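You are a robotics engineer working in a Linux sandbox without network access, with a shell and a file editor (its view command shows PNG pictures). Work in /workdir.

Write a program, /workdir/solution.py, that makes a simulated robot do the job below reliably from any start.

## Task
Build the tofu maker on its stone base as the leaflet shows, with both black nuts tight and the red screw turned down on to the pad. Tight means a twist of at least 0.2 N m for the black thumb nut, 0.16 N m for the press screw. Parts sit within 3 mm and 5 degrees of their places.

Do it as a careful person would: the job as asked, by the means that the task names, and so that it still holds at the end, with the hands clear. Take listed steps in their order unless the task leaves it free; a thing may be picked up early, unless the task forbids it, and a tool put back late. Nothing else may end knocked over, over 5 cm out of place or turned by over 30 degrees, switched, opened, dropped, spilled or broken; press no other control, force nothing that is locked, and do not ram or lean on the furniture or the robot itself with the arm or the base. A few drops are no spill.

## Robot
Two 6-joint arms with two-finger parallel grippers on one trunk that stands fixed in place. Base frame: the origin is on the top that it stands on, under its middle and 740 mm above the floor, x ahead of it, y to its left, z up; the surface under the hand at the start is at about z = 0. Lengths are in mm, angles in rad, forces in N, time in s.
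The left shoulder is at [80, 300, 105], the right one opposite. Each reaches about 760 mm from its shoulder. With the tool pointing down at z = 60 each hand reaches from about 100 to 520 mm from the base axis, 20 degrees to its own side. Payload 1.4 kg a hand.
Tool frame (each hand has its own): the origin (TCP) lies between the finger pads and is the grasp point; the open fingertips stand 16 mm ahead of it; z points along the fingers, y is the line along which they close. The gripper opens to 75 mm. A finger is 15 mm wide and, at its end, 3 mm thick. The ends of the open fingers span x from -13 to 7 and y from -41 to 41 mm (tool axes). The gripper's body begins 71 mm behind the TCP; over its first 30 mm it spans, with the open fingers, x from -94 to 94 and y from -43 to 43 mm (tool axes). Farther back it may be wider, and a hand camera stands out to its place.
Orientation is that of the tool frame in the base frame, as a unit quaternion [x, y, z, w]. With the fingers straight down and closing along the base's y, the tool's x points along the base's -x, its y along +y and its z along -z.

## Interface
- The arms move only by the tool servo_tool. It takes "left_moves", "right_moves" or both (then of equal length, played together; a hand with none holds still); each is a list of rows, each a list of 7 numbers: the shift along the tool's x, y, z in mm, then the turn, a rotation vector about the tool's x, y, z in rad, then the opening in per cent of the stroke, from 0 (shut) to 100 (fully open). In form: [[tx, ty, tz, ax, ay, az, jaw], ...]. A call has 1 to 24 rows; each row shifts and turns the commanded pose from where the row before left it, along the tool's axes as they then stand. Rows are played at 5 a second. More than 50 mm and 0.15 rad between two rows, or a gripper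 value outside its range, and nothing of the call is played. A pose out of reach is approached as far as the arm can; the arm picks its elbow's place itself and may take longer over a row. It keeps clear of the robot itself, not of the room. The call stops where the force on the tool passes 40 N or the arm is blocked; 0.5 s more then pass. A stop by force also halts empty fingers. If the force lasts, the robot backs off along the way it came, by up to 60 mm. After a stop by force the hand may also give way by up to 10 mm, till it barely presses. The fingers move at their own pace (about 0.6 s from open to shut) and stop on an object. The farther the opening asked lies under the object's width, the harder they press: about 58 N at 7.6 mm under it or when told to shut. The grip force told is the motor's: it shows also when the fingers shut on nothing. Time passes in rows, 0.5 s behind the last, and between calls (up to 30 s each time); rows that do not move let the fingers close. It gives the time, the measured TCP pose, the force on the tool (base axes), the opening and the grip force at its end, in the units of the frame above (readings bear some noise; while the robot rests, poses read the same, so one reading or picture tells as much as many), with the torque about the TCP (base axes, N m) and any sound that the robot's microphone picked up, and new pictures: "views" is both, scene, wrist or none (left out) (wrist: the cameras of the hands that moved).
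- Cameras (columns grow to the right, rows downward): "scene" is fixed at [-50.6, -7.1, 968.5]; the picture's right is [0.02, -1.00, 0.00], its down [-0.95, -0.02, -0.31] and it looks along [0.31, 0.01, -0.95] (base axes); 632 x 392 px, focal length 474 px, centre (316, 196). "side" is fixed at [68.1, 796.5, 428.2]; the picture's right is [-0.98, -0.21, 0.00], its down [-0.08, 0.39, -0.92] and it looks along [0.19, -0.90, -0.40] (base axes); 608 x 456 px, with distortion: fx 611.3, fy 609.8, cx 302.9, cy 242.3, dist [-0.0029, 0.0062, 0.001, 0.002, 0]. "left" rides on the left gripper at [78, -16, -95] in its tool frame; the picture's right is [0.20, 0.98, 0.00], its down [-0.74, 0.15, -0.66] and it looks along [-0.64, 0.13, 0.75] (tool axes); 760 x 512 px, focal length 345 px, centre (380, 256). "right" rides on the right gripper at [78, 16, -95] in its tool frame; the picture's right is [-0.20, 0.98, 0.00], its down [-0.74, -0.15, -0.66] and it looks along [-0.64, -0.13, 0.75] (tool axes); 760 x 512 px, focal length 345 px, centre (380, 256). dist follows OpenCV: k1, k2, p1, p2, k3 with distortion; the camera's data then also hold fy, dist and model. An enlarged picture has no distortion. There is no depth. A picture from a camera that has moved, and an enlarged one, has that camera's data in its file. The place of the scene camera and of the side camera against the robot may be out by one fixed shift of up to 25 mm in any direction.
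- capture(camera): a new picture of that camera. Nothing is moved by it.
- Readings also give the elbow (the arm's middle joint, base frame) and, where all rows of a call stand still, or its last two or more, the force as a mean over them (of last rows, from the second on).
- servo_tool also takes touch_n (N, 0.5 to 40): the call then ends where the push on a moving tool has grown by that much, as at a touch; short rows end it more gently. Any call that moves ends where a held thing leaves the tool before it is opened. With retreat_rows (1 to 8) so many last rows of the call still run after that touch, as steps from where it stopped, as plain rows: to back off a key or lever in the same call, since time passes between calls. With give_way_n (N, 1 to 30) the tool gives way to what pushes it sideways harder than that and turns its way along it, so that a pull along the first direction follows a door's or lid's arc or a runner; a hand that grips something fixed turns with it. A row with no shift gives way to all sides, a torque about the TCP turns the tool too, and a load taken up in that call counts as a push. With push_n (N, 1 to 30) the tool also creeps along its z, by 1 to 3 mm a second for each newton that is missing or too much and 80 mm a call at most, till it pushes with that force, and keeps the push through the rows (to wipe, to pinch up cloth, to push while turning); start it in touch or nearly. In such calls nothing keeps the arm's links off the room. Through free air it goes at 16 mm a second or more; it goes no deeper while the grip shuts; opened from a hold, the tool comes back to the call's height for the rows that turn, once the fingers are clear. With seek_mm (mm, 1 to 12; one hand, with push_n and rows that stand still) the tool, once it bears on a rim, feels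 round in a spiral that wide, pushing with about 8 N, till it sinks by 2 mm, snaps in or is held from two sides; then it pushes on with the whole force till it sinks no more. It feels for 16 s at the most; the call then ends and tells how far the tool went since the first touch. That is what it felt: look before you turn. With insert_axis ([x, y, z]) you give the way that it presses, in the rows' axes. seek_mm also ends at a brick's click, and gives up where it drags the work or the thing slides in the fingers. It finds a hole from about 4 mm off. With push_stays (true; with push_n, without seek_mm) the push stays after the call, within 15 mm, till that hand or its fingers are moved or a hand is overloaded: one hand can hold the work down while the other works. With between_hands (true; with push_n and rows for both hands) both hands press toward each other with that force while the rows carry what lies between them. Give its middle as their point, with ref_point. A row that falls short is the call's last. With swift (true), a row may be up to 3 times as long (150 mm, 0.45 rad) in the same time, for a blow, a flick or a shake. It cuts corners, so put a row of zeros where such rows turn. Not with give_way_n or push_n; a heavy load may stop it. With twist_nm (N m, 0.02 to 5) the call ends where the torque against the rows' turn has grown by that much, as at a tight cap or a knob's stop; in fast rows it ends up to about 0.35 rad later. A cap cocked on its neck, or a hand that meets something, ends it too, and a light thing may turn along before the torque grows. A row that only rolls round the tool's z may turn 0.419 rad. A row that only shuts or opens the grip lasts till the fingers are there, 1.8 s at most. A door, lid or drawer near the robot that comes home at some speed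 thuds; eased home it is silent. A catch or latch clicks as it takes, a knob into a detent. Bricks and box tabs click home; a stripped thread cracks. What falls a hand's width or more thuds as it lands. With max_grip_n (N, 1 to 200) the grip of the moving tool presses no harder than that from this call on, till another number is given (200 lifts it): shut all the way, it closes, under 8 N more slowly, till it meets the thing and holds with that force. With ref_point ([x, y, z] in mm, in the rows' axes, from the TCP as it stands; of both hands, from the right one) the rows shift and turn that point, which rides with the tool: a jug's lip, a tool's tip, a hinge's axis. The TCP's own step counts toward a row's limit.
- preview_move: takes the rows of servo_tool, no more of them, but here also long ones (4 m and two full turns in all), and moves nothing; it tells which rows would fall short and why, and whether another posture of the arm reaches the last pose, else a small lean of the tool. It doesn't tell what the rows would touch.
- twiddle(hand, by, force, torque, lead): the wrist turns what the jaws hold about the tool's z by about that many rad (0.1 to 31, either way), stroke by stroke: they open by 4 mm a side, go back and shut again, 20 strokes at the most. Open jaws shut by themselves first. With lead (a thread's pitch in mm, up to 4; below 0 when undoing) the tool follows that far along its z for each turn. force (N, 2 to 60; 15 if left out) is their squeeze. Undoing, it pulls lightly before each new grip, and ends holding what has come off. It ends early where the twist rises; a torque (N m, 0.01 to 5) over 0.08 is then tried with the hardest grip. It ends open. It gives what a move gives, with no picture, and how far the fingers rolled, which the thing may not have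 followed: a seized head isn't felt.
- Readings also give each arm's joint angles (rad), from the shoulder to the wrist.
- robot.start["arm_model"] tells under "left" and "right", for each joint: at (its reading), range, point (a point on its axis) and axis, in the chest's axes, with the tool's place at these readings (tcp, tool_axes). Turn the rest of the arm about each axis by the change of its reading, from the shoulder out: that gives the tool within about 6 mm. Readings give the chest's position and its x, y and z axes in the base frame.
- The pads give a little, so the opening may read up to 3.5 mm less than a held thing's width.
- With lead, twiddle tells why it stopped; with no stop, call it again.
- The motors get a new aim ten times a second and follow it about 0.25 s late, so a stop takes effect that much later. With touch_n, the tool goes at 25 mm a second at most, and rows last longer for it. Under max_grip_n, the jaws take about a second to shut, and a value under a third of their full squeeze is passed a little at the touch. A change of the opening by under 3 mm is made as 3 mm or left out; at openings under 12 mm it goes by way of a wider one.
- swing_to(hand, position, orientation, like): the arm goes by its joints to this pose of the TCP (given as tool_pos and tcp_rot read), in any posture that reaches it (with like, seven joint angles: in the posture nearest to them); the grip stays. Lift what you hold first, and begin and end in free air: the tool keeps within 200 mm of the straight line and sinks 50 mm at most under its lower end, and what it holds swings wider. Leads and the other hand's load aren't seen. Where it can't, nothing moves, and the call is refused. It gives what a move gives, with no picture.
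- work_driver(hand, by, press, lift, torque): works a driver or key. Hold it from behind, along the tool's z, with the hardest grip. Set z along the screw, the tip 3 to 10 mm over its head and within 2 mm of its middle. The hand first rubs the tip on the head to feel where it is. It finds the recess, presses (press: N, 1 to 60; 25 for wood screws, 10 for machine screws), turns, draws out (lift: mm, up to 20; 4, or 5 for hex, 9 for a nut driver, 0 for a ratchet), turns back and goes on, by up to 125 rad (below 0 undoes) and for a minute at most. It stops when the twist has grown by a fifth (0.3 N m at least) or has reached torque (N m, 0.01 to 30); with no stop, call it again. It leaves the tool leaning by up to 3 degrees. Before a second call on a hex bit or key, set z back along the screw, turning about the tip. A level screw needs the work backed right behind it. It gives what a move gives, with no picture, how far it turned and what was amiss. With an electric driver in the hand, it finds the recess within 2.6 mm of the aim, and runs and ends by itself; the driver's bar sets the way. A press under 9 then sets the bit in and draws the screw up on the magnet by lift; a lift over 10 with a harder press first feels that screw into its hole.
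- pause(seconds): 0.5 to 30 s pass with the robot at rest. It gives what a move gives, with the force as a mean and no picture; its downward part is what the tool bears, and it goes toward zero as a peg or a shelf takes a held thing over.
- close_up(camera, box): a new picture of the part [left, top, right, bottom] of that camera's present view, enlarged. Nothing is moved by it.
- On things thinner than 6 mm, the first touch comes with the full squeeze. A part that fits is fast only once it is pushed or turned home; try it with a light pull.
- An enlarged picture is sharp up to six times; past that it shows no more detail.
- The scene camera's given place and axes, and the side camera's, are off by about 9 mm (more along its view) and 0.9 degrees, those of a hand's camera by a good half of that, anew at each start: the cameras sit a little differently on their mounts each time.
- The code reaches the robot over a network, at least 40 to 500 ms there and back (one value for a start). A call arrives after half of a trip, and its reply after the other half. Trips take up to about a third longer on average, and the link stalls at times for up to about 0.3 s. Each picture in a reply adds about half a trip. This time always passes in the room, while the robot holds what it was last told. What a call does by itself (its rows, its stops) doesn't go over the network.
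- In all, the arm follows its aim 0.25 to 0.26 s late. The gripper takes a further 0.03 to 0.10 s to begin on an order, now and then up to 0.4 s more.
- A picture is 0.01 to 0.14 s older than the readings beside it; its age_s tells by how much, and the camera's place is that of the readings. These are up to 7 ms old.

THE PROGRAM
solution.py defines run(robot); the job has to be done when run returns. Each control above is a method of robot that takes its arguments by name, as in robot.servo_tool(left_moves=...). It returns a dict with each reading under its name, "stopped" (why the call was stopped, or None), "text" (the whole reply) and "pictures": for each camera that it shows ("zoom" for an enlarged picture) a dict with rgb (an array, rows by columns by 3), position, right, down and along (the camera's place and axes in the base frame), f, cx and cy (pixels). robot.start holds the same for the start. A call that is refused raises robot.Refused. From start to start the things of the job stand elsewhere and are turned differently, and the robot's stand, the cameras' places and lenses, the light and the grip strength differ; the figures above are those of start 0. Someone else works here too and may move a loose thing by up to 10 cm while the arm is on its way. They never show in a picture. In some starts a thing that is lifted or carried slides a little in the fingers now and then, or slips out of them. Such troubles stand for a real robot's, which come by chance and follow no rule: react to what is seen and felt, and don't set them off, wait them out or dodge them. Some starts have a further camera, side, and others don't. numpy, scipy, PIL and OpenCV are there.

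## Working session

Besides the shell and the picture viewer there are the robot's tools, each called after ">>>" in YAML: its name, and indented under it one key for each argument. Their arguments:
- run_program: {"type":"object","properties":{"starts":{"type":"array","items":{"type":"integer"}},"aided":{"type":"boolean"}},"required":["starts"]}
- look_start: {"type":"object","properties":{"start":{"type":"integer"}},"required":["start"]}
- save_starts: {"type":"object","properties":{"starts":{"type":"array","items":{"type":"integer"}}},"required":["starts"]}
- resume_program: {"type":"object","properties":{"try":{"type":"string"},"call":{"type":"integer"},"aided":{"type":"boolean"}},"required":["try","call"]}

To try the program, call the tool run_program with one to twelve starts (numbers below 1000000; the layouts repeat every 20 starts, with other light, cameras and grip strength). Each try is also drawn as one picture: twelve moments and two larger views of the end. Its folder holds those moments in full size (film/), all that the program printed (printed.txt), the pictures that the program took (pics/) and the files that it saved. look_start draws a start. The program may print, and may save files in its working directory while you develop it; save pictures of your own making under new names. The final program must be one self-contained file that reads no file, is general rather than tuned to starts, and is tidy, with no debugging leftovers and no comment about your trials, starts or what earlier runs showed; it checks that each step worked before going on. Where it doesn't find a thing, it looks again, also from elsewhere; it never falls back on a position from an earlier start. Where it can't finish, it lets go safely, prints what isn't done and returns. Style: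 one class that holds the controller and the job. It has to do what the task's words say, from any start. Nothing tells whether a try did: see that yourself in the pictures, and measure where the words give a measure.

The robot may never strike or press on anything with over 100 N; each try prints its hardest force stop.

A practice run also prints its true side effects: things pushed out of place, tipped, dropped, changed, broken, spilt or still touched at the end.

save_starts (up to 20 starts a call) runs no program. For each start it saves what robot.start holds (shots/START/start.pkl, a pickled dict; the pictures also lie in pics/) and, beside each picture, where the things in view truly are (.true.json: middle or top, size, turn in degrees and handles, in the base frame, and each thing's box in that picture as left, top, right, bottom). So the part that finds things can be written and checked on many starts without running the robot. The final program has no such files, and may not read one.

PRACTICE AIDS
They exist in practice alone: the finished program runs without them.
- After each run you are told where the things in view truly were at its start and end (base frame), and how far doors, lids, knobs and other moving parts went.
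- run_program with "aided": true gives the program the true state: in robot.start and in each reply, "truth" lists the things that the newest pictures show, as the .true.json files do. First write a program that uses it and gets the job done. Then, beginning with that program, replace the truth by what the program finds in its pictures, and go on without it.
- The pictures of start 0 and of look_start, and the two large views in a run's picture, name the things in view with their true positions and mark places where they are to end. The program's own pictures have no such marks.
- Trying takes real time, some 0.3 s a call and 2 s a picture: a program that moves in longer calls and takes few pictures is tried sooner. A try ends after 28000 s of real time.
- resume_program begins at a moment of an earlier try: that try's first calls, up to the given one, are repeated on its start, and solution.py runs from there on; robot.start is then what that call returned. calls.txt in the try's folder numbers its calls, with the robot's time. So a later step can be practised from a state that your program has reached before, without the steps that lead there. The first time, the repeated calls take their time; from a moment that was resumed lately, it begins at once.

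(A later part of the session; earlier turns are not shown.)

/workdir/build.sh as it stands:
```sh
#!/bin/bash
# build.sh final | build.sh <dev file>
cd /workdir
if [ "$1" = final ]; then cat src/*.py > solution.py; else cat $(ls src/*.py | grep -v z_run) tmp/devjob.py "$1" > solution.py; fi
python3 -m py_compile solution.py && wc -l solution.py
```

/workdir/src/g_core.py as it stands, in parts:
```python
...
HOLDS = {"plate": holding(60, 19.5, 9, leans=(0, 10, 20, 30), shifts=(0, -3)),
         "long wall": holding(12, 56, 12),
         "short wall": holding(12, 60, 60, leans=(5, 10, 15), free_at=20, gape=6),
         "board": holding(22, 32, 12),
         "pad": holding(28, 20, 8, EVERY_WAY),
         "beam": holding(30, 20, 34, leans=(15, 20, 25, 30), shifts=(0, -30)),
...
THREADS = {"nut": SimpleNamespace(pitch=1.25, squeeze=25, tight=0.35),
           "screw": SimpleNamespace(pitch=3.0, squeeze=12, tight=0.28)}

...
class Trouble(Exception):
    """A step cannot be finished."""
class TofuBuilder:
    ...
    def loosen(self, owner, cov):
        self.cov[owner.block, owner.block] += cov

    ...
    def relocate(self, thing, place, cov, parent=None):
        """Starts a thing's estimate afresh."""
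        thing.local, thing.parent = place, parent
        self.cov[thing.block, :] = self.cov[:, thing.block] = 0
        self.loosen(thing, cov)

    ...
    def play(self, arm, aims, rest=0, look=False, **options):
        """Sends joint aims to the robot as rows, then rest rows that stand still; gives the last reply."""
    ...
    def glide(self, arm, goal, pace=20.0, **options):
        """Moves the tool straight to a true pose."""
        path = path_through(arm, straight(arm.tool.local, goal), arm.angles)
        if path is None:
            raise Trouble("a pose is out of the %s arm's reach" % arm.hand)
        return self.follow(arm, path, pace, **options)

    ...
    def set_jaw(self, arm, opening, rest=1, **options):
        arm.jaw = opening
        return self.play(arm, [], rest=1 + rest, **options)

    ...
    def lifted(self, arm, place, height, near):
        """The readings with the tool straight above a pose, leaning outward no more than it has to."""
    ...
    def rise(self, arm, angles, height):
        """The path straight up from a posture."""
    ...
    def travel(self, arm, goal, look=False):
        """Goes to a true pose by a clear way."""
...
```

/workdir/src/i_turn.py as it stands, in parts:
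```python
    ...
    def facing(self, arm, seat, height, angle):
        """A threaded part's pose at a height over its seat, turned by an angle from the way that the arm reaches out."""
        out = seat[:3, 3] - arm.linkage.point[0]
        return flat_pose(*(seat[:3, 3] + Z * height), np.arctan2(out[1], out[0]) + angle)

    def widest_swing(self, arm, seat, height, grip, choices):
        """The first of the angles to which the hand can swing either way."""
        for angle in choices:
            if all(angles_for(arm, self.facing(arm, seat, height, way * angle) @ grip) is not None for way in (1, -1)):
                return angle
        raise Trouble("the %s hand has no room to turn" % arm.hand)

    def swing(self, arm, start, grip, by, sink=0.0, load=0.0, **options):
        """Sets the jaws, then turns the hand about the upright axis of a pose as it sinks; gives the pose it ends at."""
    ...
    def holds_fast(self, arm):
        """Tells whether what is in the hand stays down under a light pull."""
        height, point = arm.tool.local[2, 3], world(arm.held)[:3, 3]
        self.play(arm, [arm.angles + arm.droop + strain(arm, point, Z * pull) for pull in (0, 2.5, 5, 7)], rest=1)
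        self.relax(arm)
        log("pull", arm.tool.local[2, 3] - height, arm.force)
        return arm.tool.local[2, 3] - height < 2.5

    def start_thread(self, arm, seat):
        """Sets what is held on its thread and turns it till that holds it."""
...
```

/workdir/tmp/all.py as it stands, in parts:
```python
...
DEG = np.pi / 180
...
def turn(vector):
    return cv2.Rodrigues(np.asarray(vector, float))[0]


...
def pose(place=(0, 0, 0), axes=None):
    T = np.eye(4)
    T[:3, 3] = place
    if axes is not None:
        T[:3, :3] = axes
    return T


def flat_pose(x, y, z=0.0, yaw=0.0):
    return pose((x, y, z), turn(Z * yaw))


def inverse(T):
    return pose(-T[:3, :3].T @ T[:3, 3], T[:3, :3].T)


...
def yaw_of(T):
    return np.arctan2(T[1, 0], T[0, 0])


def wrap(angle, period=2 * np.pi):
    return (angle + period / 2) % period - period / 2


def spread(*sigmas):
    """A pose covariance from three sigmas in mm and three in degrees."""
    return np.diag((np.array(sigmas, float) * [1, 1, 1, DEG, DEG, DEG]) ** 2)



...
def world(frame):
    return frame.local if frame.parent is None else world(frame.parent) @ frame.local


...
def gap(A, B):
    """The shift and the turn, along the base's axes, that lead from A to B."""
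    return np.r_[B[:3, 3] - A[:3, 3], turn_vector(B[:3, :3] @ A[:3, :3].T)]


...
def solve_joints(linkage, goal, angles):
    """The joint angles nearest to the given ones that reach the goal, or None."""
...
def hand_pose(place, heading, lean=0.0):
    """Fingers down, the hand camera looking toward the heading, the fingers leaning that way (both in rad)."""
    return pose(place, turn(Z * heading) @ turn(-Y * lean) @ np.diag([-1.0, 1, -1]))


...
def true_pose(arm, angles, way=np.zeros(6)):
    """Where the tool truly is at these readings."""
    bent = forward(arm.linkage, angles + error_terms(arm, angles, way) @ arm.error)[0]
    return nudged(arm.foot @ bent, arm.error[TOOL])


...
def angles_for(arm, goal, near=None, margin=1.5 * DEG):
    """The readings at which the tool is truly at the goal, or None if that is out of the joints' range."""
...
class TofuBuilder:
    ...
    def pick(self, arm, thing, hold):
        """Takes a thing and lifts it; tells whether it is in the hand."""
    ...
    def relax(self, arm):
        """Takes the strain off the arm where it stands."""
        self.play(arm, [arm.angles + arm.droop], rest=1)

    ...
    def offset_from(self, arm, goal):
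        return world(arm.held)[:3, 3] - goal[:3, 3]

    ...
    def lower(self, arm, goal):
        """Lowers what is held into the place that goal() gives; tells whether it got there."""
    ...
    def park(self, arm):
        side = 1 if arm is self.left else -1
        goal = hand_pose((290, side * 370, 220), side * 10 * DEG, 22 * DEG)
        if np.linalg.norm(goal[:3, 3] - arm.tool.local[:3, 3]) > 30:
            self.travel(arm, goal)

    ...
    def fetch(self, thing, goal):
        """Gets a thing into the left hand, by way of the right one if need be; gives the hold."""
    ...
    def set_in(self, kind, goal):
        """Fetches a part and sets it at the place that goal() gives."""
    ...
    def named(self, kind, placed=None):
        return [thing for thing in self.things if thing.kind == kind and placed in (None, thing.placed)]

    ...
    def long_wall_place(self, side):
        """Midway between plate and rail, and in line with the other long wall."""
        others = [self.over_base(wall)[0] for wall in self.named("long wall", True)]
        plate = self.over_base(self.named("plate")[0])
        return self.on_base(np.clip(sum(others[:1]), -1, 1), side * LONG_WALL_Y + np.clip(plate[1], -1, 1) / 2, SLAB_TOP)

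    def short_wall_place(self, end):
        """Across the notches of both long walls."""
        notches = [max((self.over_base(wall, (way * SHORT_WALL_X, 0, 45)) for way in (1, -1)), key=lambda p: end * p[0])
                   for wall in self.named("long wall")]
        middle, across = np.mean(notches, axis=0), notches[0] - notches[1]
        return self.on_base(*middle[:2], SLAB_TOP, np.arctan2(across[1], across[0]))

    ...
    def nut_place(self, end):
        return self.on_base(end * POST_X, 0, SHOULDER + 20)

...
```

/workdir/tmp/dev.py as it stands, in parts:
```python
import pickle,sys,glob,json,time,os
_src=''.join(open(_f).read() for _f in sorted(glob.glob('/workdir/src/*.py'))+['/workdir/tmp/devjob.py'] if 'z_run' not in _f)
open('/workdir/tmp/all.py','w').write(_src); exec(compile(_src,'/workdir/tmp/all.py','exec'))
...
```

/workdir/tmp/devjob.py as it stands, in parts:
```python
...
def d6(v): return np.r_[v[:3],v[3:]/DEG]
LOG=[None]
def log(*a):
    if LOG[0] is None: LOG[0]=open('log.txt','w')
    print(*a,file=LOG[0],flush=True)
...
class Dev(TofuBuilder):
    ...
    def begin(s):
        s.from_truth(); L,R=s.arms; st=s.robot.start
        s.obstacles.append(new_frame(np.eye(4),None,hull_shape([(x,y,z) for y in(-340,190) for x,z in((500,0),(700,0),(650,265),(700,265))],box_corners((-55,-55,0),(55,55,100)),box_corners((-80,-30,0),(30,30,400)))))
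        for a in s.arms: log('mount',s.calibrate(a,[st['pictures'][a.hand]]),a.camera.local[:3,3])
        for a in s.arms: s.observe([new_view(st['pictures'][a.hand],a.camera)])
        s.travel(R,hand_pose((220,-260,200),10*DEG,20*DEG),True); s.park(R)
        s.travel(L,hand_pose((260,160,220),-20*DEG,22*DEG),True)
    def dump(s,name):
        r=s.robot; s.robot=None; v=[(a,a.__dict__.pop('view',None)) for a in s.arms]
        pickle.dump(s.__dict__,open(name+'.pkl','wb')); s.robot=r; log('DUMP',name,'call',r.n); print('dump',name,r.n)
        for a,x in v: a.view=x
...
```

```bash
cd /workdir && cat src/h_handle.py src/i_turn.py src/k_job.py
```

```text
    # ------------------------------------------------------------ picking and placing

    def room_for(self, arm, tool, opening, skip, rises):
        """The clearance and the joints' room with the tool at a pose and at heights above it; None if out of reach."""
        least, room, angles = 12.0, np.inf, None
        for rise in rises:
            angles = angles_for(arm, shifted(tool, Z * rise), angles, 2.5 * DEG)
            if angles is None:
                return None
            room = min(room, joint_room(arm, angles))
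        for rise in rises:
            angles = angles_for(arm, shifted(tool, Z * rise), angles)
            least = self.clearance(arm, angles, opening, skip, None, least)
        return least, room

    def plan_hold(self, arm, thing, place, goal, final=True):
        """The best way for an arm to take a thing at one pose and set it at another, or None."""
        spec = HOLDS[thing.kind]
        wide, narrow = min(STROKE, spec.width + 18), min(STROKE, spec.width + (spec.gape - 2 if final else 12))
        lowest, highest = (spec.free_at + 4, spec.entry + 8) if final else (4, 25)
        best = None
        for lean in spec.leans:
            for shift in spec.shifts:
                grip = hand_pose((shift, 0, spec.height), 0, lean * DEG)
                ends = []
                for where, opening, rises in ((place, wide, (4, 25, 50)), (goal, narrow, np.linspace(lowest, highest, 3))):
                    options = [(-np.inf, None)]
                    for spin in spec.spins:
                        turned = flat_pose(0, 0, 0, spin * DEG)
                        room = self.room_for(arm, where @ turned @ grip, opening, [thing], rises)
                        if room and room[0] > 2:
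                            options.append((-30 / room[0] - 15 * DEG / room[1], turned))
                    ends.append(max(options, key=lambda option: option[0]))
                merit = ends[0][0] + ends[1][0] - 0.05 * lean - 0.02 * abs(shift)
                if merit > (best.merit if best else -np.inf):
                    best = SimpleNamespace(merit=merit, grip=grip, take=ends[0][1], put=ends[1][1], wide=wide)
        return best

    def steer(self, arm, wanted, within, tries=5, pace=12.0):
        """Looks and corrects till the tool is near the pose that wanted() gives: within (level mm, upright mm, deg)."""
        for attempt in range(tries + 1):
            miss = gap(arm.tool.local, wanted())
            if (np.array([np.hypot(*miss[:2]), abs(miss[2]), np.linalg.norm(miss[3:]) / DEG]) < within).all():
                return True
            if attempt < tries:
                self.glide(arm, wanted(), pace, look=True)
        return False

    def pick(self, arm, thing, hold):
        """Takes a thing and lifts it; tells whether it is in the hand."""
        def over(rise):
            return lambda: shifted(thing.local @ hold.take @ hold.grip, Z * rise)

        arm.jaw = hold.wide
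        self.travel(arm, over(50)(), look=True)
        self.steer(arm, over(25), (3, 4, 2), 3)
        self.steer(arm, over(0), (2, 2, 1.5), 3)
        self.set_jaw(arm, 0, rest=2)
        slide = between(np.eye(4), inverse(arm.tool.local) @ thing.local @ hold.take @ hold.grip) * (1, 0, 1, 0, 1, 0)
        in_hand = nudged(np.eye(4), slide) @ inverse(hold.grip)
        self.relocate(thing, in_hand, ON_TABLE, arm.tool)
        thing.slack, thing.usual = carried(spread(1.2, 0.5, 1.2, 1, 2, 1), in_hand), 0.75
        arm.held = thing
        self.glide(arm, shifted(arm.tool.local, Z * 35), 10, look=True)
        return True

    def tool_for(self, arm, goal, rise=0.0):
        """The tool's pose that brings what it holds to a goal, or that far above it."""
        return shifted(goal @ inverse(arm.held.local), Z * rise)

    def relax(self, arm):
        """Takes the strain off the arm where it stands."""
        self.play(arm, [arm.angles + arm.droop], rest=1)

    def let_go(self, arm, gape=14.0, sink=0.0):
        """Opens the fingers, rises, and looks at what was set down; it may sink by so much as it comes free."""
        thing = arm.held
        self.relax(arm)
        self.set_jaw(arm, min(STROKE, arm.opening + gape), rest=2)
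        self.relocate(thing, shifted(world(thing), -Z * sink), spread(1.5, 1.5, 1.5, 1.5, 1.5, 1.5))
        arm.held = None
        self.glide(arm, true_pose(arm, self.lifted(arm, arm.tool.local, arm.tool.local[2, 3] + 35, arm.angles)), 10, look=True)

    def offset_from(self, arm, goal):
        return world(arm.held)[:3, 3] - goal[:3, 3]

    def sink(self, arm, goal, end):
        """Lowers what is held in short steps till it is that high over its goal or rests on something."""
        while True:
            height = self.offset_from(arm, goal)[2]
            self.glide(arm, self.tool_for(arm, goal, max(height - 7, end - 3)), 3, free=False)
            if not end + 0.5 < self.offset_from(arm, goal)[2] < height - 3:
                return

    def bear(self, arm, goal, shifts, load):
        """Aims what is held at level shifts from its goal, bearing down on whatever holds it up with a load (N)."""
        centre = self.tool_for(arm, goal, self.offset_from(arm, goal)[2])
        path = path_through(arm, [shifted(centre, np.r_[shift, 0]) for shift in shifts], arm.angles)
        if path is None:
            raise Trouble("a pose is out of the %s arm's reach" % arm.hand)
        self.play(arm, aims_for(arm, path[1:] + strain(arm, world(arm.held)[:3, 3], -Z * load)))

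    def work_in(self, arm, goal, home, widest=10.0):
        """Slides what is held round widening circles about its goal till it has sunk to the height home."""
        aim, level = np.split(self.offset_from(arm, goal()), [2])
        centre, radius, spots, angle = np.zeros(2), 4.0, [], np.arctan2(-aim[1], -aim[0]) - np.pi / 4
        while radius <= widest:
            angles = angle + np.arange(7) * np.pi / 12
            arc = centre + radius * np.c_[np.cos(angles), np.sin(angles)]
            arc += np.maximum(1 - np.arange(7) / 4, 0)[:, None] * (aim - arc[0])
            self.bear(arm, goal(), arc[1:], 3.0)
            aim, angle, offset = arc[-1], angles[-1], self.offset_from(arm, goal())
            log("   stir", radius, centre, aim, d6(gap(goal(), world(arm.held))), arm.force)
            spots.append(offset[:2])
            if offset[2] < home:
                return True
            if offset[2] < level - 8:
                centre, radius, spots, level = np.zeros(2), 3.0, [], offset[2]
            elif len(spots) == 4:
                centre, radius, spots = np.clip(centre - 1.3 * np.mean(spots, axis=0), -7, 7), radius + 1.5, []
                self.look(arm)
        return False

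    def lower(self, arm, goal):
        """Lowers what is held into the place that goal() gives; tells whether it got there."""
        spec = HOLDS[arm.held.kind]
        home = spec.free_at + (4 if spec.free_at else 1.7)
        self.travel(arm, self.tool_for(arm, goal(), spec.entry + 10), look=True)
        for _ in range(3):
            self.steer(arm, lambda: self.tool_for(arm, goal(), spec.entry + 4), (1.2, 2.5, 1), 3)
            self.sink(arm, goal(), spec.free_at)
            for _ in range(3):
                self.look(arm)
                log("   sunk", d6(gap(goal(), world(arm.held))), arm.force)
                if self.offset_from(arm, goal())[2] < home:
                    return True
                if not self.work_in(arm, goal, home):
                    break
            self.glide(arm, self.tool_for(arm, goal(), spec.entry + 10), 8, look=True)
        return False

    def stand_down(self, arm, goal):
        """Sets what is held on the table."""
        self.travel(arm, self.tool_for(arm, goal, 25), look=True)
        self.steer(arm, lambda: self.tool_for(arm, goal, 8), (4, 4, 1.2), 3)
        self.sink(arm, goal, -1)
        self.let_go(arm)

    def park(self, arm):
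        side = 1 if arm is self.left else -1
        goal = hand_pose((290, side * 370, 220), side * 10 * DEG, 22 * DEG)
        if np.linalg.norm(goal[:3, 3] - arm.tool.local[:3, 3]) > 30:
            self.travel(arm, goal)

    def plan_ferry(self, thing, goal):
        """A free spot on the table where the right hand can set a thing for the left hand, and the right hand's hold."""
        spots = []
        for x in np.arange(170, 361, 20.0):
            for y in np.arange(-140, 61, 20.0):
                for yaw in np.arange(0, 180, 30) * DEG if len(HOLDS[thing.kind].spins) == 2 else [0.0]:
                    spot, room = flat_pose(x, y, 0, yaw), 40.0
                    reach = max(np.hypot(x - 60, y - 300), np.hypot(x - 60, y + 300))
                    for body in self.things + self.obstacles:
                        if body is not thing:
                            room = distance_between(body.shape, world(body), thing.shape, spot, room)
                    if room > 12:
                        spots.append((reach + 2000 / room, spot))
        plans = []
        for cost, spot in sorted(spots, key=lambda entry: entry[0])[:150]:
            taking = self.plan_hold(self.left, thing, spot, goal)
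            bringing = taking and self.plan_hold(self.right, thing, thing.local, spot, False)
            if bringing:
                plans.append((taking.merit + bringing.merit - cost / 100, spot, bringing))
                if len(plans) == 8:
                    break
        if not plans:
            raise Trouble("there is no spot where both hands reach the " + thing.kind)
        return max(plans, key=lambda plan: plan[0])[1:]

    def fetch(self, thing, goal):
        """Gets a thing into the left hand, by way of the right one if need be; gives the hold."""
        hold = self.plan_hold(self.left, thing, thing.local, goal)
        if hold is None:
            spot, hold = self.plan_ferry(thing, goal)
            log("ferry", spot[:2, 3], yaw_of(spot) / DEG, hold.merit)
            self.park(self.left)
            self.pick(self.right, thing, hold)
            self.stand_down(self.right, spot @ hold.put)
            hold = self.plan_hold(self.left, thing, thing.local, goal)
        log("hold", thing.kind, hold.merit, hold.grip[:3, 3], np.arccos(-hold.grip[2, 2]) / DEG)
        self.park(self.right)
        self.pick(self.left, thing, hold)
        return hold

    def set_in(self, kind, goal):
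        """Fetches a part and sets it at the place that goal() gives."""
        thing = max(self.named(kind, False), key=lambda thing: thing.local[1, 3])
        hold = self.fetch(thing, goal())
        done = self.lower(self.left, lambda: goal() @ hold.put)
        if not done:
            raise Trouble("the %s does not go in" % kind)
        self.let_go(self.left, HOLDS[kind].gape, self.offset_from(self.left, goal())[2])
        thing.placed = True
        log("SET", kind, done, d6(gap(goal() @ hold.put, thing.local)))

    def named(self, kind, placed=None):
        return [thing for thing in self.things if thing.kind == kind and placed in (None, thing.placed)]

    # ------------------------------------------------------------ screwing
    # The wrist cannot point straight down at this height, so the leaning hand swings round the thread's axis.

    def facing(self, arm, seat, height, angle):
        """A threaded part's pose at a height over its seat, turned by an angle from the way that the arm reaches out."""
        out = seat[:3, 3] - arm.linkage.point[0]
        return flat_pose(*(seat[:3, 3] + Z * height), np.arctan2(out[1], out[0]) + angle)

    def widest_swing(self, arm, seat, height, grip, choices):
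        """The first of the angles to which the hand can swing either way."""
        for angle in choices:
            if all(angles_for(arm, self.facing(arm, seat, height, way * angle) @ grip) is not None for way in (1, -1)):
                return angle
        raise Trouble("the %s hand has no room to turn" % arm.hand)

    def swing(self, arm, start, grip, by, sink=0.0, load=0.0, **options):
        """Sets the jaws, then turns the hand about the upright axis of a pose as it sinks; gives the pose it ends at."""
        count = int(abs(by) / 0.125) + 1
        steps = [start @ flat_pose(0, 0, -sink * s, by * s) for s in np.arange(1, count + 1) / count]
        path = path_through(arm, [step @ grip for step in steps], arm.angles)
        if path is None:
            raise Trouble("a pose is out of the %s arm's reach" % arm.hand)
        self.play(arm, [None] + aims_for(arm, path[1:] + strain(arm, start[:3, 3], -Z * load)), **options)
        log("swing", round(by / DEG), arm.stopped, d6(gap(steps[-1] @ grip, arm.tool.local)), arm.force, arm.torque.round(2).tolist(), arm.opening, self.robot.last["t"])
        return steps[-1]

    def holds_fast(self, arm):
        """Tells whether what is in the hand stays down under a light pull."""
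        height, point = arm.tool.local[2, 3], world(arm.held)[:3, 3]
        self.play(arm, [arm.angles + arm.droop + strain(arm, point, Z * pull) for pull in (0, 2.5, 5, 7)], rest=1)
        self.relax(arm)
        log("pull", arm.tool.local[2, 3] - height, arm.force)
        return arm.tool.local[2, 3] - height < 2.5

    def start_thread(self, arm, seat):
        """Sets what is held on its thread and turns it till that holds it."""
        spec = HOLDS[arm.held.kind]
        for _ in range(3):
            grip = inverse(arm.held.local)
            half = self.widest_swing(arm, seat(), spec.entry + 12, grip, np.arange(60, 10, -10) * DEG) - 5 * DEG
            if self.lower(arm, lambda: self.facing(arm, seat(), 0, half)):
                height = self.offset_from(arm, seat())[2]
                self.swing(arm, self.facing(arm, seat(), height, half), inverse(arm.held.local), -2 * half, load=3.0, look=True)
                if self.holds_fast(arm):
                    return
        raise Trouble("the %s does not take on its thread" % arm.held.kind)

    def run_down(self, arm, thing, seat):
        """Turns a started part in light strokes till it meets its seat; gives the twist read while it ran free."""
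        spec, thread = HOLDS[thing.kind], THREADS[thing.kind]
        grip = hand_pose((spec.shifts[0], 0, spec.height), 0, spec.leans[0] * DEG)
        free = []
        for count in range(60):
            height = max(thing.local[2, 3] - seat()[2, 3], 0)
            half = self.widest_swing(arm, seat(), height, grip, (60 * DEG, 30 * DEG))
            sink = min(height, thread.pitch * half / np.pi)
            self.swing_back(arm, thing, self.facing(arm, seat(), height, half), grip, look=count % 4 == 0)
            arm.jaw = 0
            end = self.swing(arm, self.facing(arm, seat(), height, half), grip, -2 * half, sink,
                             max_grip_n=thread.squeeze, twist_nm=0.15)
            thing.local = end
            self.loosen(thing, spread(0.1, 0.1, 0.3, 0.1, 0.1, 3))
            if arm.stopped and height < thread.pitch + 2:
                return np.median(free)
            free.append(arm.torque[2])
        raise Trouble("the %s does not run down" % thing.kind)

    def swing_back(self, arm, thing, goal, grip, look=False):
        """Opens the fingers and swings them round the part to their grip on it at a new heading."""
        by = wrap(yaw_of(goal) - yaw_of(arm.tool.local @ inverse(grip)))
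        arm.jaw = HOLDS[thing.kind].width + 16
        self.swing(arm, goal @ flat_pose(0, 0, 0, -by), grip, by, look=look)

    def tighten(self, arm, thing, seat, free):
        """Turns a seated part on in small steps till it takes its twist; free is the reading with no twist."""
        spec = HOLDS[thing.kind]
        grip = hand_pose((spec.shifts[0], 0, spec.height), 0, spec.leans[0] * DEG)
        place = self.facing(arm, seat(), 0, 30 * DEG)
        self.swing_back(arm, thing, place, grip, look=True)
        self.set_jaw(arm, 0, max_grip_n=200)
        aim, start, twists = solve_joints(arm.linkage, arm.command, arm.angles), arm.angles, [0.0, 0.0]
        about, held = thing.local[:3, 3], arm.tool.local
        for angle in np.arange(2, 70, 2) * DEG:
            angles = angles_for(arm, pose(about, turn(-Z * angle)) @ pose(-about) @ held, start)
            self.play(arm, [aim + angles - start], rest=2)
            twists.append(arm.torque[2] - free)
            log("tight", round(angle / DEG), d6(gap(held, arm.tool.local)), arm.force, arm.torque.round(2).tolist(), arm.opening)
            if np.median(twists[-3:]) > THREADS[thing.kind].tight:
                return True
        return False

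    def screw_on(self, kind, seat):
        arm = self.left
        thing = max(self.named(kind, False), key=lambda thing: thing.local[1, 3])
        self.fetch(thing, self.facing(arm, seat(), 0, 0))
        self.start_thread(arm, seat)
        self.dump("started_" + kind + str(len(self.named(kind, True))))
        height = self.offset_from(arm, seat())[2]
        self.relocate(thing, flat_pose(*(seat()[:3, 3] + Z * height), yaw_of(world(thing))), spread(0.5, 0.5, 1, 0.1, 0.1, 3))
        arm.held = None
        free = self.run_down(arm, thing, seat)
        self.dump("down_" + kind + str(len(self.named(kind, True))))
        if not self.tighten(arm, thing, seat, free):
            raise Trouble("the %s does not come tight" % kind)
        thing.placed = True
        self.relax(arm)
        self.set_jaw(arm, HOLDS[kind].width + 16)
        self.glide(arm, true_pose(arm, self.lifted(arm, arm.tool.local, arm.tool.local[2, 3] + 35, arm.angles)), 10, look=True)

    # ------------------------------------------------------------ the job

    def on_base(self, x, y, z, yaw=0.0):
        return self.named("base")[0].local @ flat_pose(x, y, z, yaw)

    def over_base(self, thing, point=(0, 0, 0)):
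        """Where a point of a thing lies in the base's frame."""
        return apply(inverse(self.on_base(0, 0, 0)) @ world(thing), point)

    def plate_place(self):
        return self.on_base(0, 0, SLAB_TOP)

    def long_wall_place(self, side):
        """Midway between plate and rail, and in line with the other long wall."""
        others = [self.over_base(wall)[0] for wall in self.named("long wall", True)]
        plate = self.over_base(self.named("plate")[0])
        return self.on_base(np.clip(sum(others[:1]), -1, 1), side * LONG_WALL_Y + np.clip(plate[1], -1, 1) / 2, SLAB_TOP)

    def short_wall_place(self, end):
        """Across the notches of both long walls."""
        notches = [max((self.over_base(wall, (way * SHORT_WALL_X, 0, 45)) for way in (1, -1)), key=lambda p: end * p[0])
                   for wall in self.named("long wall")]
        middle, across = np.mean(notches, axis=0), notches[0] - notches[1]
        return self.on_base(*middle[:2], SLAB_TOP, np.arctan2(across[1], across[0]))

    def board_place(self):
        x, y = (np.mean([self.over_base(wall, Z * 55)[axis] for wall in self.named(kind)])
                for axis, kind in enumerate(("short wall", "long wall")))
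        return self.on_base(x, y, SLAB_TOP + WALL_HEIGHT - 12)

    def pad_place(self):
        return self.on_base(*self.over_base(self.named("board")[0], Z * 32)[:2], SLAB_TOP + WALL_HEIGHT + 20)

    def beam_place(self):
        return self.on_base(0, 0, SHOULDER)

    def nut_place(self, end):
        return self.on_base(end * POST_X, 0, SHOULDER + 20)

    def screw_place(self):
        return self.on_base(*self.over_base(self.named("beam")[0], Z * 20)[:2], SLAB_TOP + WALL_HEIGHT + 36)
```

```bash
cd /workdir && cat tmp/devjob.py tmp/t2.py tmp/t9.py tmp/p1.py tmp/rec.py tmp/det.py tmp/det2.py
```

```text
# ======================= dev only
import pickle, time, traceback
np.set_printoptions(precision=1,suppress=True,linewidth=170)
NAMES={'tofu maker base':'base','drain plate':'plate','long mould wall':'long wall','short mould wall':'short wall','pressing board':'board','pressure pad':'pad','cross beam':'beam','black thumb nut':'nut','press screw':'screw','drying rack':'rack','screw stand':'stand'}
SHORT={'base':'B','plate':'P','long wall':'L','short wall':'S','board':'Bd','pad':'Pd','beam':'Bm','nut':'N','screw':'Sc','stand':'St','rack':'R','leaflet':'Lf'}
def d6(v): return np.r_[v[:3],v[3:]/DEG]
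LOG=[None]
def log(*a):
    if LOG[0] is None: LOG[0]=open('log.txt','w')
    print(*a,file=LOG[0],flush=True)
def overlay(view,bodies,blockers,scale=1):
    im=cv2.resize(view.rgb[...,::-1],None,fx=scale,fy=scale,interpolation=cv2.INTER_CUBIC).copy()
    for b in bodies:
        s=outline(view,b,blockers)
        for p,a,l,lb in zip(s.pixel,s.along,s.length,s.limb):
            q=[tuple((((p+k*a*min(l,14)*0.25)+0.5)*scale*16-8).astype(int).tolist()) for k in(-1,1)]
            cv2.line(im,q[0],q[1],(0,255,0) if lb else (255,255,0),1,cv2.LINE_AA,4)
    return im
class Counting:
    def __init__(s,r): s._r=r; s.n=0; s.start=r.start; s.Refused=r.Refused; s.last=r.start; s.truth=r.start.get('truth')
    def __getattr__(s,k):
        f=getattr(s._r,k)
        def g(**kw):
            s.n+=1; r=f(**kw)
            if 't' in r: s.last=r
            if r.get('truth'): s.truth=r['truth']
            extra=[l for l in r['text'].split('\n') if not l.startswith(('t:','left_','right_','chest','left joints','right joints','taken'))]
            if extra and k!='preview_move': log(f'  #{s.n} TEXT',extra)
            return r
        return g
class Dev(TofuBuilder):
    def __init__(s,robot):
        s.npic=0
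        super().__init__(Counting(robot))
    def from_truth(s):
        for t in s.robot.start['truth']:
            if t['name'] in NAMES:
                k=NAMES[t['name']]
                s.add_thing(k,flat_pose(*t['centre'][:2],t['foot_top_z'][0],t['yaw']*DEG),spread(1,1,1,3,3,3) if k=='screw' else spread(1,1,.6,.8,.3,1) if 'wall' in k else spread(1,1,.05,.03,.03,1))
    def observe(s,views,*a,**k):
        r=super().observe(views,*a,**k)
        s.npic+=1
        cv2.imwrite(f'o{s.robot.n:04d}.jpg',overlay(views[0],s.things,s.blockers()))
        log(f'  #{s.robot.n} t={s.robot.last["t"]} seen',' '.join(f"{SHORT[b.kind]}{int(b.share*100)}{'' if any(b is x for x in r) else '!'}" for b in s.things if b.share and b.parent is None))
        return r
    def track(s,arm):
        h=arm.held.local; super().track(arm); d=d6(between(np.eye(4),arm.held.local@inverse(h)))
        log(f'  #{s.robot.n} held {arm.held.kind} {arm.held.share:.2f} op {arm.opening} grip {s.robot.last[arm.hand+"_grip_force"]}',d,'SLID' if np.abs(d).max()>3 else '')
    def follow(s,arm,path,*a,**k):
        r=super().follow(arm,path,*a,**k)
        log(f'#{s.robot.n} {arm.hand} at',arm.tool.local[:3,3],'miss',d6(gap(arm.tool.local,true_pose(arm,path[-1]))),'F',arm.force,arm.stopped or '')
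        return r
    def begin(s):
        s.from_truth(); L,R=s.arms; st=s.robot.start
        s.obstacles.append(new_frame(np.eye(4),None,hull_shape([(x,y,z) for y in(-340,190) for x,z in((500,0),(700,0),(650,265),(700,265))],box_corners((-55,-55,0),(55,55,100)),box_corners((-80,-30,0),(30,30,400)))))
        for a in s.arms: log('mount',s.calibrate(a,[st['pictures'][a.hand]]),a.camera.local[:3,3])
        for a in s.arms: s.observe([new_view(st['pictures'][a.hand],a.camera)])
        s.travel(R,hand_pose((220,-260,200),10*DEG,20*DEG),True); s.park(R)
        s.travel(L,hand_pose((260,160,220),-20*DEG,22*DEG),True)
    def dump(s,name):
        r=s.robot; s.robot=None; v=[(a,a.__dict__.pop('view',None)) for a in s.arms]
        pickle.dump(s.__dict__,open(name+'.pkl','wb')); s.robot=r; log('DUMP',name,'call',r.n); print('dump',name,r.n)
        for a,x in v: a.view=x
    def load(s,f):
        r=s.robot; s.__dict__.update(pickle.load(open(f,'rb'))); s.robot=r; s.left,s.right=s.arms
        for t in s.things: t.shape=SHAPES[t.kind]
def run(robot):
    s=Dev(robot)
    try:
        s.begin()
        s.set_in('plate',s.plate_place); s.dump('plate')
        for side in (1,-1): s.set_in('long wall',lambda:s.long_wall_place(side))
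        s.dump('long')
        for end in (1,-1): s.set_in('short wall',lambda:s.short_wall_place(end))
        s.dump('short')
        s.set_in('board',s.board_place); s.set_in('pad',s.pad_place); s.dump('pad')
        s.set_in('beam',s.beam_place); s.dump('beam')
    except Exception: traceback.print_exc(file=LOG[0]); traceback.print_exc()
def run(robot):
    robot.start=dict(pickle.load(open('/workdir/shots/1/start.pkl','rb')))
    s=Dev(robot)
    try:
        s.load('/workdir/runs/024_start1/down_screw0.pkl'); s.robot.n=367; L=s.left
        THREADS['screw'].tight=0.85
        log(s.tighten(L,s.named('screw')[0],s.screw_place,0.09))
        s.relax(L); s.set_jaw(L,55); s.glide(L,true_pose(L,s.lifted(L,L.tool.local,L.tool.local[2,3]+35,L.angles)),10,look=True)
    except Exception: traceback.print_exc(file=LOG[0]); traceback.print_exc()
def run(robot):
    s=Dev(robot); rec=[]
    try:
        s.from_truth(); L,R=s.arms
        s.observe=lambda v: []
        def keep(tag,r): rec.append((tag,{k:v for k,v in r.items() if k!='text'}))
        def scene():
            for box in ([0,0,316,196],[316,0,632,196],[0,196,316,392],[316,196,632,392]): keep('zoom',s.robot.close_up(camera='scene',box=box))
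        def go(a,T):
            s.travel(a,T,True); keep(a.hand,s.robot.last)
        keep('start',robot.start)
        for a in s.arms:
            s.follow(a,np.array(s.rise(a,a.angles,225)),35); keep('move',s.robot.last)
            side=1 if a is L else -1
            go(a,hand_pose((290, side * 370, 225), side * 10 * DEG, 22 * DEG))
        scene()
        go(R,hand_pose((220,-260,215),10*DEG,22*DEG))
        go(R,hand_pose((200,-200,215),65*DEG,24*DEG))
        go(R,hand_pose((290,-370,225),-10*DEG,22*DEG))
        go(L,hand_pose((260,160,225),-20*DEG,22*DEG))
        scene()
        go(L,hand_pose((200,200,225),-70*DEG,28*DEG))
        go(L,hand_pose((220,290,225),5*DEG,28*DEG))
    except Exception: traceback.print_exc()
    pickle.dump(rec,open('rec.pkl','wb'))
import sys; sys.path.insert(0,'/workdir/tmp')
from dev import *
KS=[105, 12, 20, 9, 107, 16, 17, 10, 3, 14, 11, 2]
def load_rec(k):
    rec=pickle.load(open(f'/workdir/runs/026_start{k}/rec.pkl','rb'))
    tr={}
    for tag,r in rec:
        for t in r.get('truth',[]): tr[(t['name'],round(t['centre'][0]/8),round(t['centre'][1]/8))]=t
    truth=[]
    for t in tr.values():
        if not any(u['name']==t['name'] and np.hypot(*np.subtract(u['centre'],t['centre'])[:2])<5 for u in truth): truth.append(t)
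    out=[]; z=[]
    for tag,r in rec:
        if tag=='zoom':
            z.append(r['pictures']['zoom'])
            if len(z)==4:
                out.append(('scene',dict(z[0],rgb=np.vstack([np.hstack([z[0]['rgb'],z[1]['rgb']]),np.hstack([z[2]['rgb'],z[3]['rgb']])])))); z=[]
        else: out.append((tag,r))
    return out,truth
from rec import *
FOOT={'long wall':10,'short wall':10,'screw':6}
rows=[]
for k in map(int,sys.argv[1:]):
    out,truth=load_rec(k); st=dict(out[0][1],truth=truth); s=Dev(FakeRobot(st)); s.from_truth()
    for a in s.arms: s.calibrate(a,[st['pictures'][a.hand]])
    for a in s.arms: s.observe([new_view(st['pictures'][a.hand],a.camera)])
    for i,(tag,r) in enumerate(out):
        if i==0: continue
        if tag!='scene': s.note(r)
        if tag=='move': continue
        v=new_view(r,s.scene) if tag=='scene' else new_view(r['pictures'][tag],getattr(s,tag).camera)
        seen=s.observe([v]); tt=table_tint(v)
        if i in (2,4,8) or tt is None: continue
        hands=[p for a in s.arms for p in a.fingers+[a.palm]]
        for kind in TOPS:
            t0=time.time()
            gs=top_guesses(v,tt,kind,FOOT.get(kind,0),(60,-400),(820,600)); t1=time.time()-t0
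            res=[]
            for sc,g in gs:
                b=new_frame(g,None,SHAPES[kind]); bl=hands+[b]
                fit([v],[b],bl,[b],spread(3,3,2,.5,.5,3),6)
                sh,am=support(look_for([v],[b],bl,3)); col,bare=top_colour(v,tt,b,kind,hands)
                err=min(np.linalg.norm(t.local[:2,3]-b.local[:2,3]) for t in s.named(kind))
                res.append((sc,sh,am,col,bare,err,*b.local[:2,3]))
            rows.append((k,i,tag,kind,[t.share for t in s.named(kind)],res,t1))
pickle.dump(rows,open(f'det{sys.argv[1]}.pkl','wb'))
import pickle,numpy as np
np.set_printoptions(precision=2,suppress=True,linewidth=200)
rows=pickle.load(open('det105.pkl','rb'))+pickle.load(open('det17.pkl','rb'))
for kind in dict.fromkeys(r[3] for r in rows):
  for scene in (True,False):
    R=[r for r in rows if r[3]==kind and (r[2]=='scene')==scene]
    T=[];F=[];vis=0
    for r in R:
        vis+=sum(x>0.6 for x in r[4]); got=[]
        for j,c in enumerate(r[5]):
            if c[5]<4:
                if not any(np.hypot(c[6]-g[6],c[7]-g[7])<10 for g in got): got.append(c); T.append((*c,j))
            elif c[5]>8: F.append((*c,r[0],r[1]))
    T=np.array(T);F=np.array(F)
    print(kind,'scene' if scene else 'hand','visible',vis,'found',len(T),'time %.2f'%np.mean([r[6] for r in R]))
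    if len(T): print('   true p0/10/50: score',*[np.percentile(T[:,i],[0,10,50]) for i in range(5)],'rank',T[:,-1].max())
    if len(F):
        o=np.argsort(-(F[:,1]+.3*F[:,3]+.2*F[:,4]))[:3]
        for f in F[o]: print('   false',f)
```

```bash
cd /workdir && python3 - <<'EOF'
import re
p='src/i_turn.py'; s=open(p).read()
a=s.index('    def start_thread'); 
new='''    def start_thread(self, arm, seat):
        """Sets what is held on its thread and turns it till that holds it."""
        spec = HOLDS[arm.held.kind]
        for _ in range(3):
            first = self.widest_swing(arm, seat(), spec.entry + 12, inverse(arm.held.local), range(60, 10, -10)) - 5 * DEG
            if self.lower(arm, lambda: self.facing(arm, seat(), 0, first)):
                height, grip = self.offset_from(arm, seat())[2], inverse(arm.held.local)
                last = self.widest_swing(arm, seat(), height, grip, (60, 45, 30))
                self.swing(arm, self.facing(arm, seat(), height, first), grip, -first - last, load=3.0, look=True)
                if self.holds_fast(arm):
                    return
        raise Trouble("the %s does not take on its thread" % arm.held.kind)

    def regrip(self, arm, thing, seat, grip, most, look=False):
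        """Opens the fingers and swings them back round a part, lobe by lobe, up to an angle; gives that angle."""
        ahead = self.facing(arm, seat, max(thing.local[2, 3] - seat[2, 3], 0), 0)
        now = wrap(yaw_of(arm.tool.local @ inverse(grip)) - yaw_of(ahead))
        by = (most + 8 * DEG - now) // (60 * DEG) * 60 * DEG
        by = min(by, most - now)
        arm.jaw = HOLDS[thing.kind].width + 16
        self.swing(arm, ahead @ flat_pose(0, 0, 0, now), grip, by, look=look)
        return now + by

    def run_down(self, arm, thing, seat, grip, free):
        """Turns a started part in light strokes till it meets its seat; adds the twists read as it ran to free."""
        thread = THREADS[thing.kind]
        for count in range(50):
            half = self.widest_swing(arm, seat(), max(thing.local[2, 3] - seat()[2, 3], 0), grip, (60, 45, 30))
            first = self.regrip(arm, thing, seat(), grip, half, look=count % 4 == 0)
            height = max(thing.local[2, 3] - seat()[2, 3], 0)
            arm.jaw = 0
            self.swing(arm, self.facing(arm, seat(), height, first), grip, -first - half,
                       min(height, thread.pitch * (first + half) / (2 * np.pi)), max_grip_n=thread.squeeze, twist_nm=0.15)
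            turned = self.facing(arm, seat(), height, first) @ inverse(arm.tool.local @ inverse(grip))
            height = max(height - thread.pitch * wrap(yaw_of(turned)) / (2 * np.pi), 0)
            thing.local = flat_pose(*(seat()[:3, 3] + Z * height), yaw_of(arm.tool.local @ inverse(grip)))
            self.loosen(thing, spread(0.1, 0.1, 0.3, 0.1, 0.1, 3))
            if height < thread.pitch + 2 and (arm.stopped or height == 0 and count % 4 == 3):
                return
            free.append(arm.torque[2])
        raise Trouble("the %s does not run down" % thing.kind)

    def tighten(self, arm, thing, seat, grip, free):
        """Turns a seated part on in small steps; tells whether it took its twist. Free is the reading with no twist."""
        tight = THREADS[thing.kind].tight
        self.regrip(arm, thing, seat(), grip, 55 * DEG, look=True)
        self.set_jaw(arm, 0, max_grip_n=200)
        aim, start, twists = solve_joints(arm.linkage, arm.command, arm.angles), arm.angles, [0.0]
        about, held = thing.local[:3, 3], arm.tool.local
        for angle in np.arange(1.5, 60, 1.5) * DEG:
            angles = angles_for(arm, pose(about, turn(-Z * angle)) @ pose(-about) @ held, start)
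            if angles is None:
                break
            self.play(arm, [aim + angles - start], rest=2)
            twists.append(arm.torque[2] - free)
            if twists[-1] > tight:
                self.play(arm, [], rest=2)
                twists.append(arm.torque[2] - free)
            log("tight", round(angle / DEG, 1), d6(gap(held, arm.tool.local)), arm.force, np.round(twists[-2:], 2).tolist(), arm.opening)
            if min(twists[-2:]) > tight:
                return True
        return False

    def screw_on(self, kind, seat):
        arm, spec = self.left, HOLDS[kind]
        thing = max(self.named(kind, False), key=lambda thing: thing.local[1, 3])
        self.fetch(thing, self.facing(arm, seat(), 0, 0))
        self.start_thread(arm, seat)
        self.dump("started_" + kind + str(len(self.named(kind, True))))
        height = self.offset_from(arm, seat())[2]
        self.relocate(thing, flat_pose(*(seat()[:3, 3] + Z * height), yaw_of(world(thing))), spread(0.5, 0.5, 1, 0.1, 0.1, 3))
        arm.held = None
        grip, free = hand_pose((spec.shifts[0], 0, spec.height), 0, spec.leans[0] * DEG), []
        for _ in range(4):
            self.run_down(arm, thing, seat, grip, free)
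            if self.tighten(arm, thing, seat, grip, np.median(free or [0.1])):
                break
        else:
            raise Trouble("the %s does not come tight" % kind)
        thing.placed = True
        self.relax(arm)
        self.set_jaw(arm, spec.width + 16)
        self.glide(arm, true_pose(arm, self.lifted(arm, arm.tool.local, arm.tool.local[2, 3] + 35, arm.angles)), 10, look=True)
'''
s=s[:a]+new
s=s.replace('''        """The first of the angles to which the hand can swing either way."""
        for angle in choices:
''','''        """The first of the angles (deg) to which the hand can swing either way."""
        for angle in np.array(choices) * DEG:
''')
open(p,'w').write(s)
EOF
sed -i 's/squeeze=12, tight=0.28/squeeze=12, tight=0.32/' src/g_core.py
cat > tmp/t3.py <<'EOF'
def run(robot):
    s=Dev(robot)
    try:
        s.begin()
        s.set_in('plate',s.plate_place); s.dump('plate')
        for side in (1,-1): s.set_in('long wall',lambda:s.long_wall_place(side))
        s.dump('long')
        for end in (1,-1): s.set_in('short wall',lambda:s.short_wall_place(end))
        s.dump('short')
        s.set_in('board',s.board_place); s.set_in('pad',s.pad_place); s.dump('pad')
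        s.set_in('beam',s.beam_place); s.dump('beam')
        for end in (1,-1): s.screw_on('nut',lambda:s.nut_place(end))
        s.dump('nuts')
        s.screw_on('screw',s.screw_place)
        s.park(s.left); print('ALL DONE')
    except Exception as e: traceback.print_exc(file=LOG[0]); print('FAIL',s.robot.n,repr(e))
EOF
python3 - <<'EOF'
p='/workdir/tmp/devjob.py'; s=open(p).read()
s=s.replace("; print('dump',name,r.n)","")
s=s.replace("        s.travel(R,hand_pose((220,-260,200),10*DEG,20*DEG),True); s.park(R)","        for a in s.arms: s.follow(a,np.array(s.rise(a,a.angles,225)),35)\n        s.travel(R,hand_pose((220,-260,215),10*DEG,22*DEG),True); s.park(R)")
s=s.replace("""        log(f'#{s.robot.n} {arm.hand} at'""","""        log(f'#{s.robot.n} {arm.hand} at'""")
s=s.replace("""    def follow(s,arm,path,*a,**k):""","""    def pick(s,arm,thing,hold):
        log('PICK',thing.kind,thing.local[:3,3]); r=super().pick(arm,thing,hold); return r
    def follow(s,arm,path,*a,**k):""")
open(p,'w').write(s)
EOF
./build.sh tmp/t3.py; df -h /workdir | tail -1; du -sh runs
```

```text
1714 solution.py
/dev/vda        252G  3.1G   79G   4% /
1.3G	runs
```

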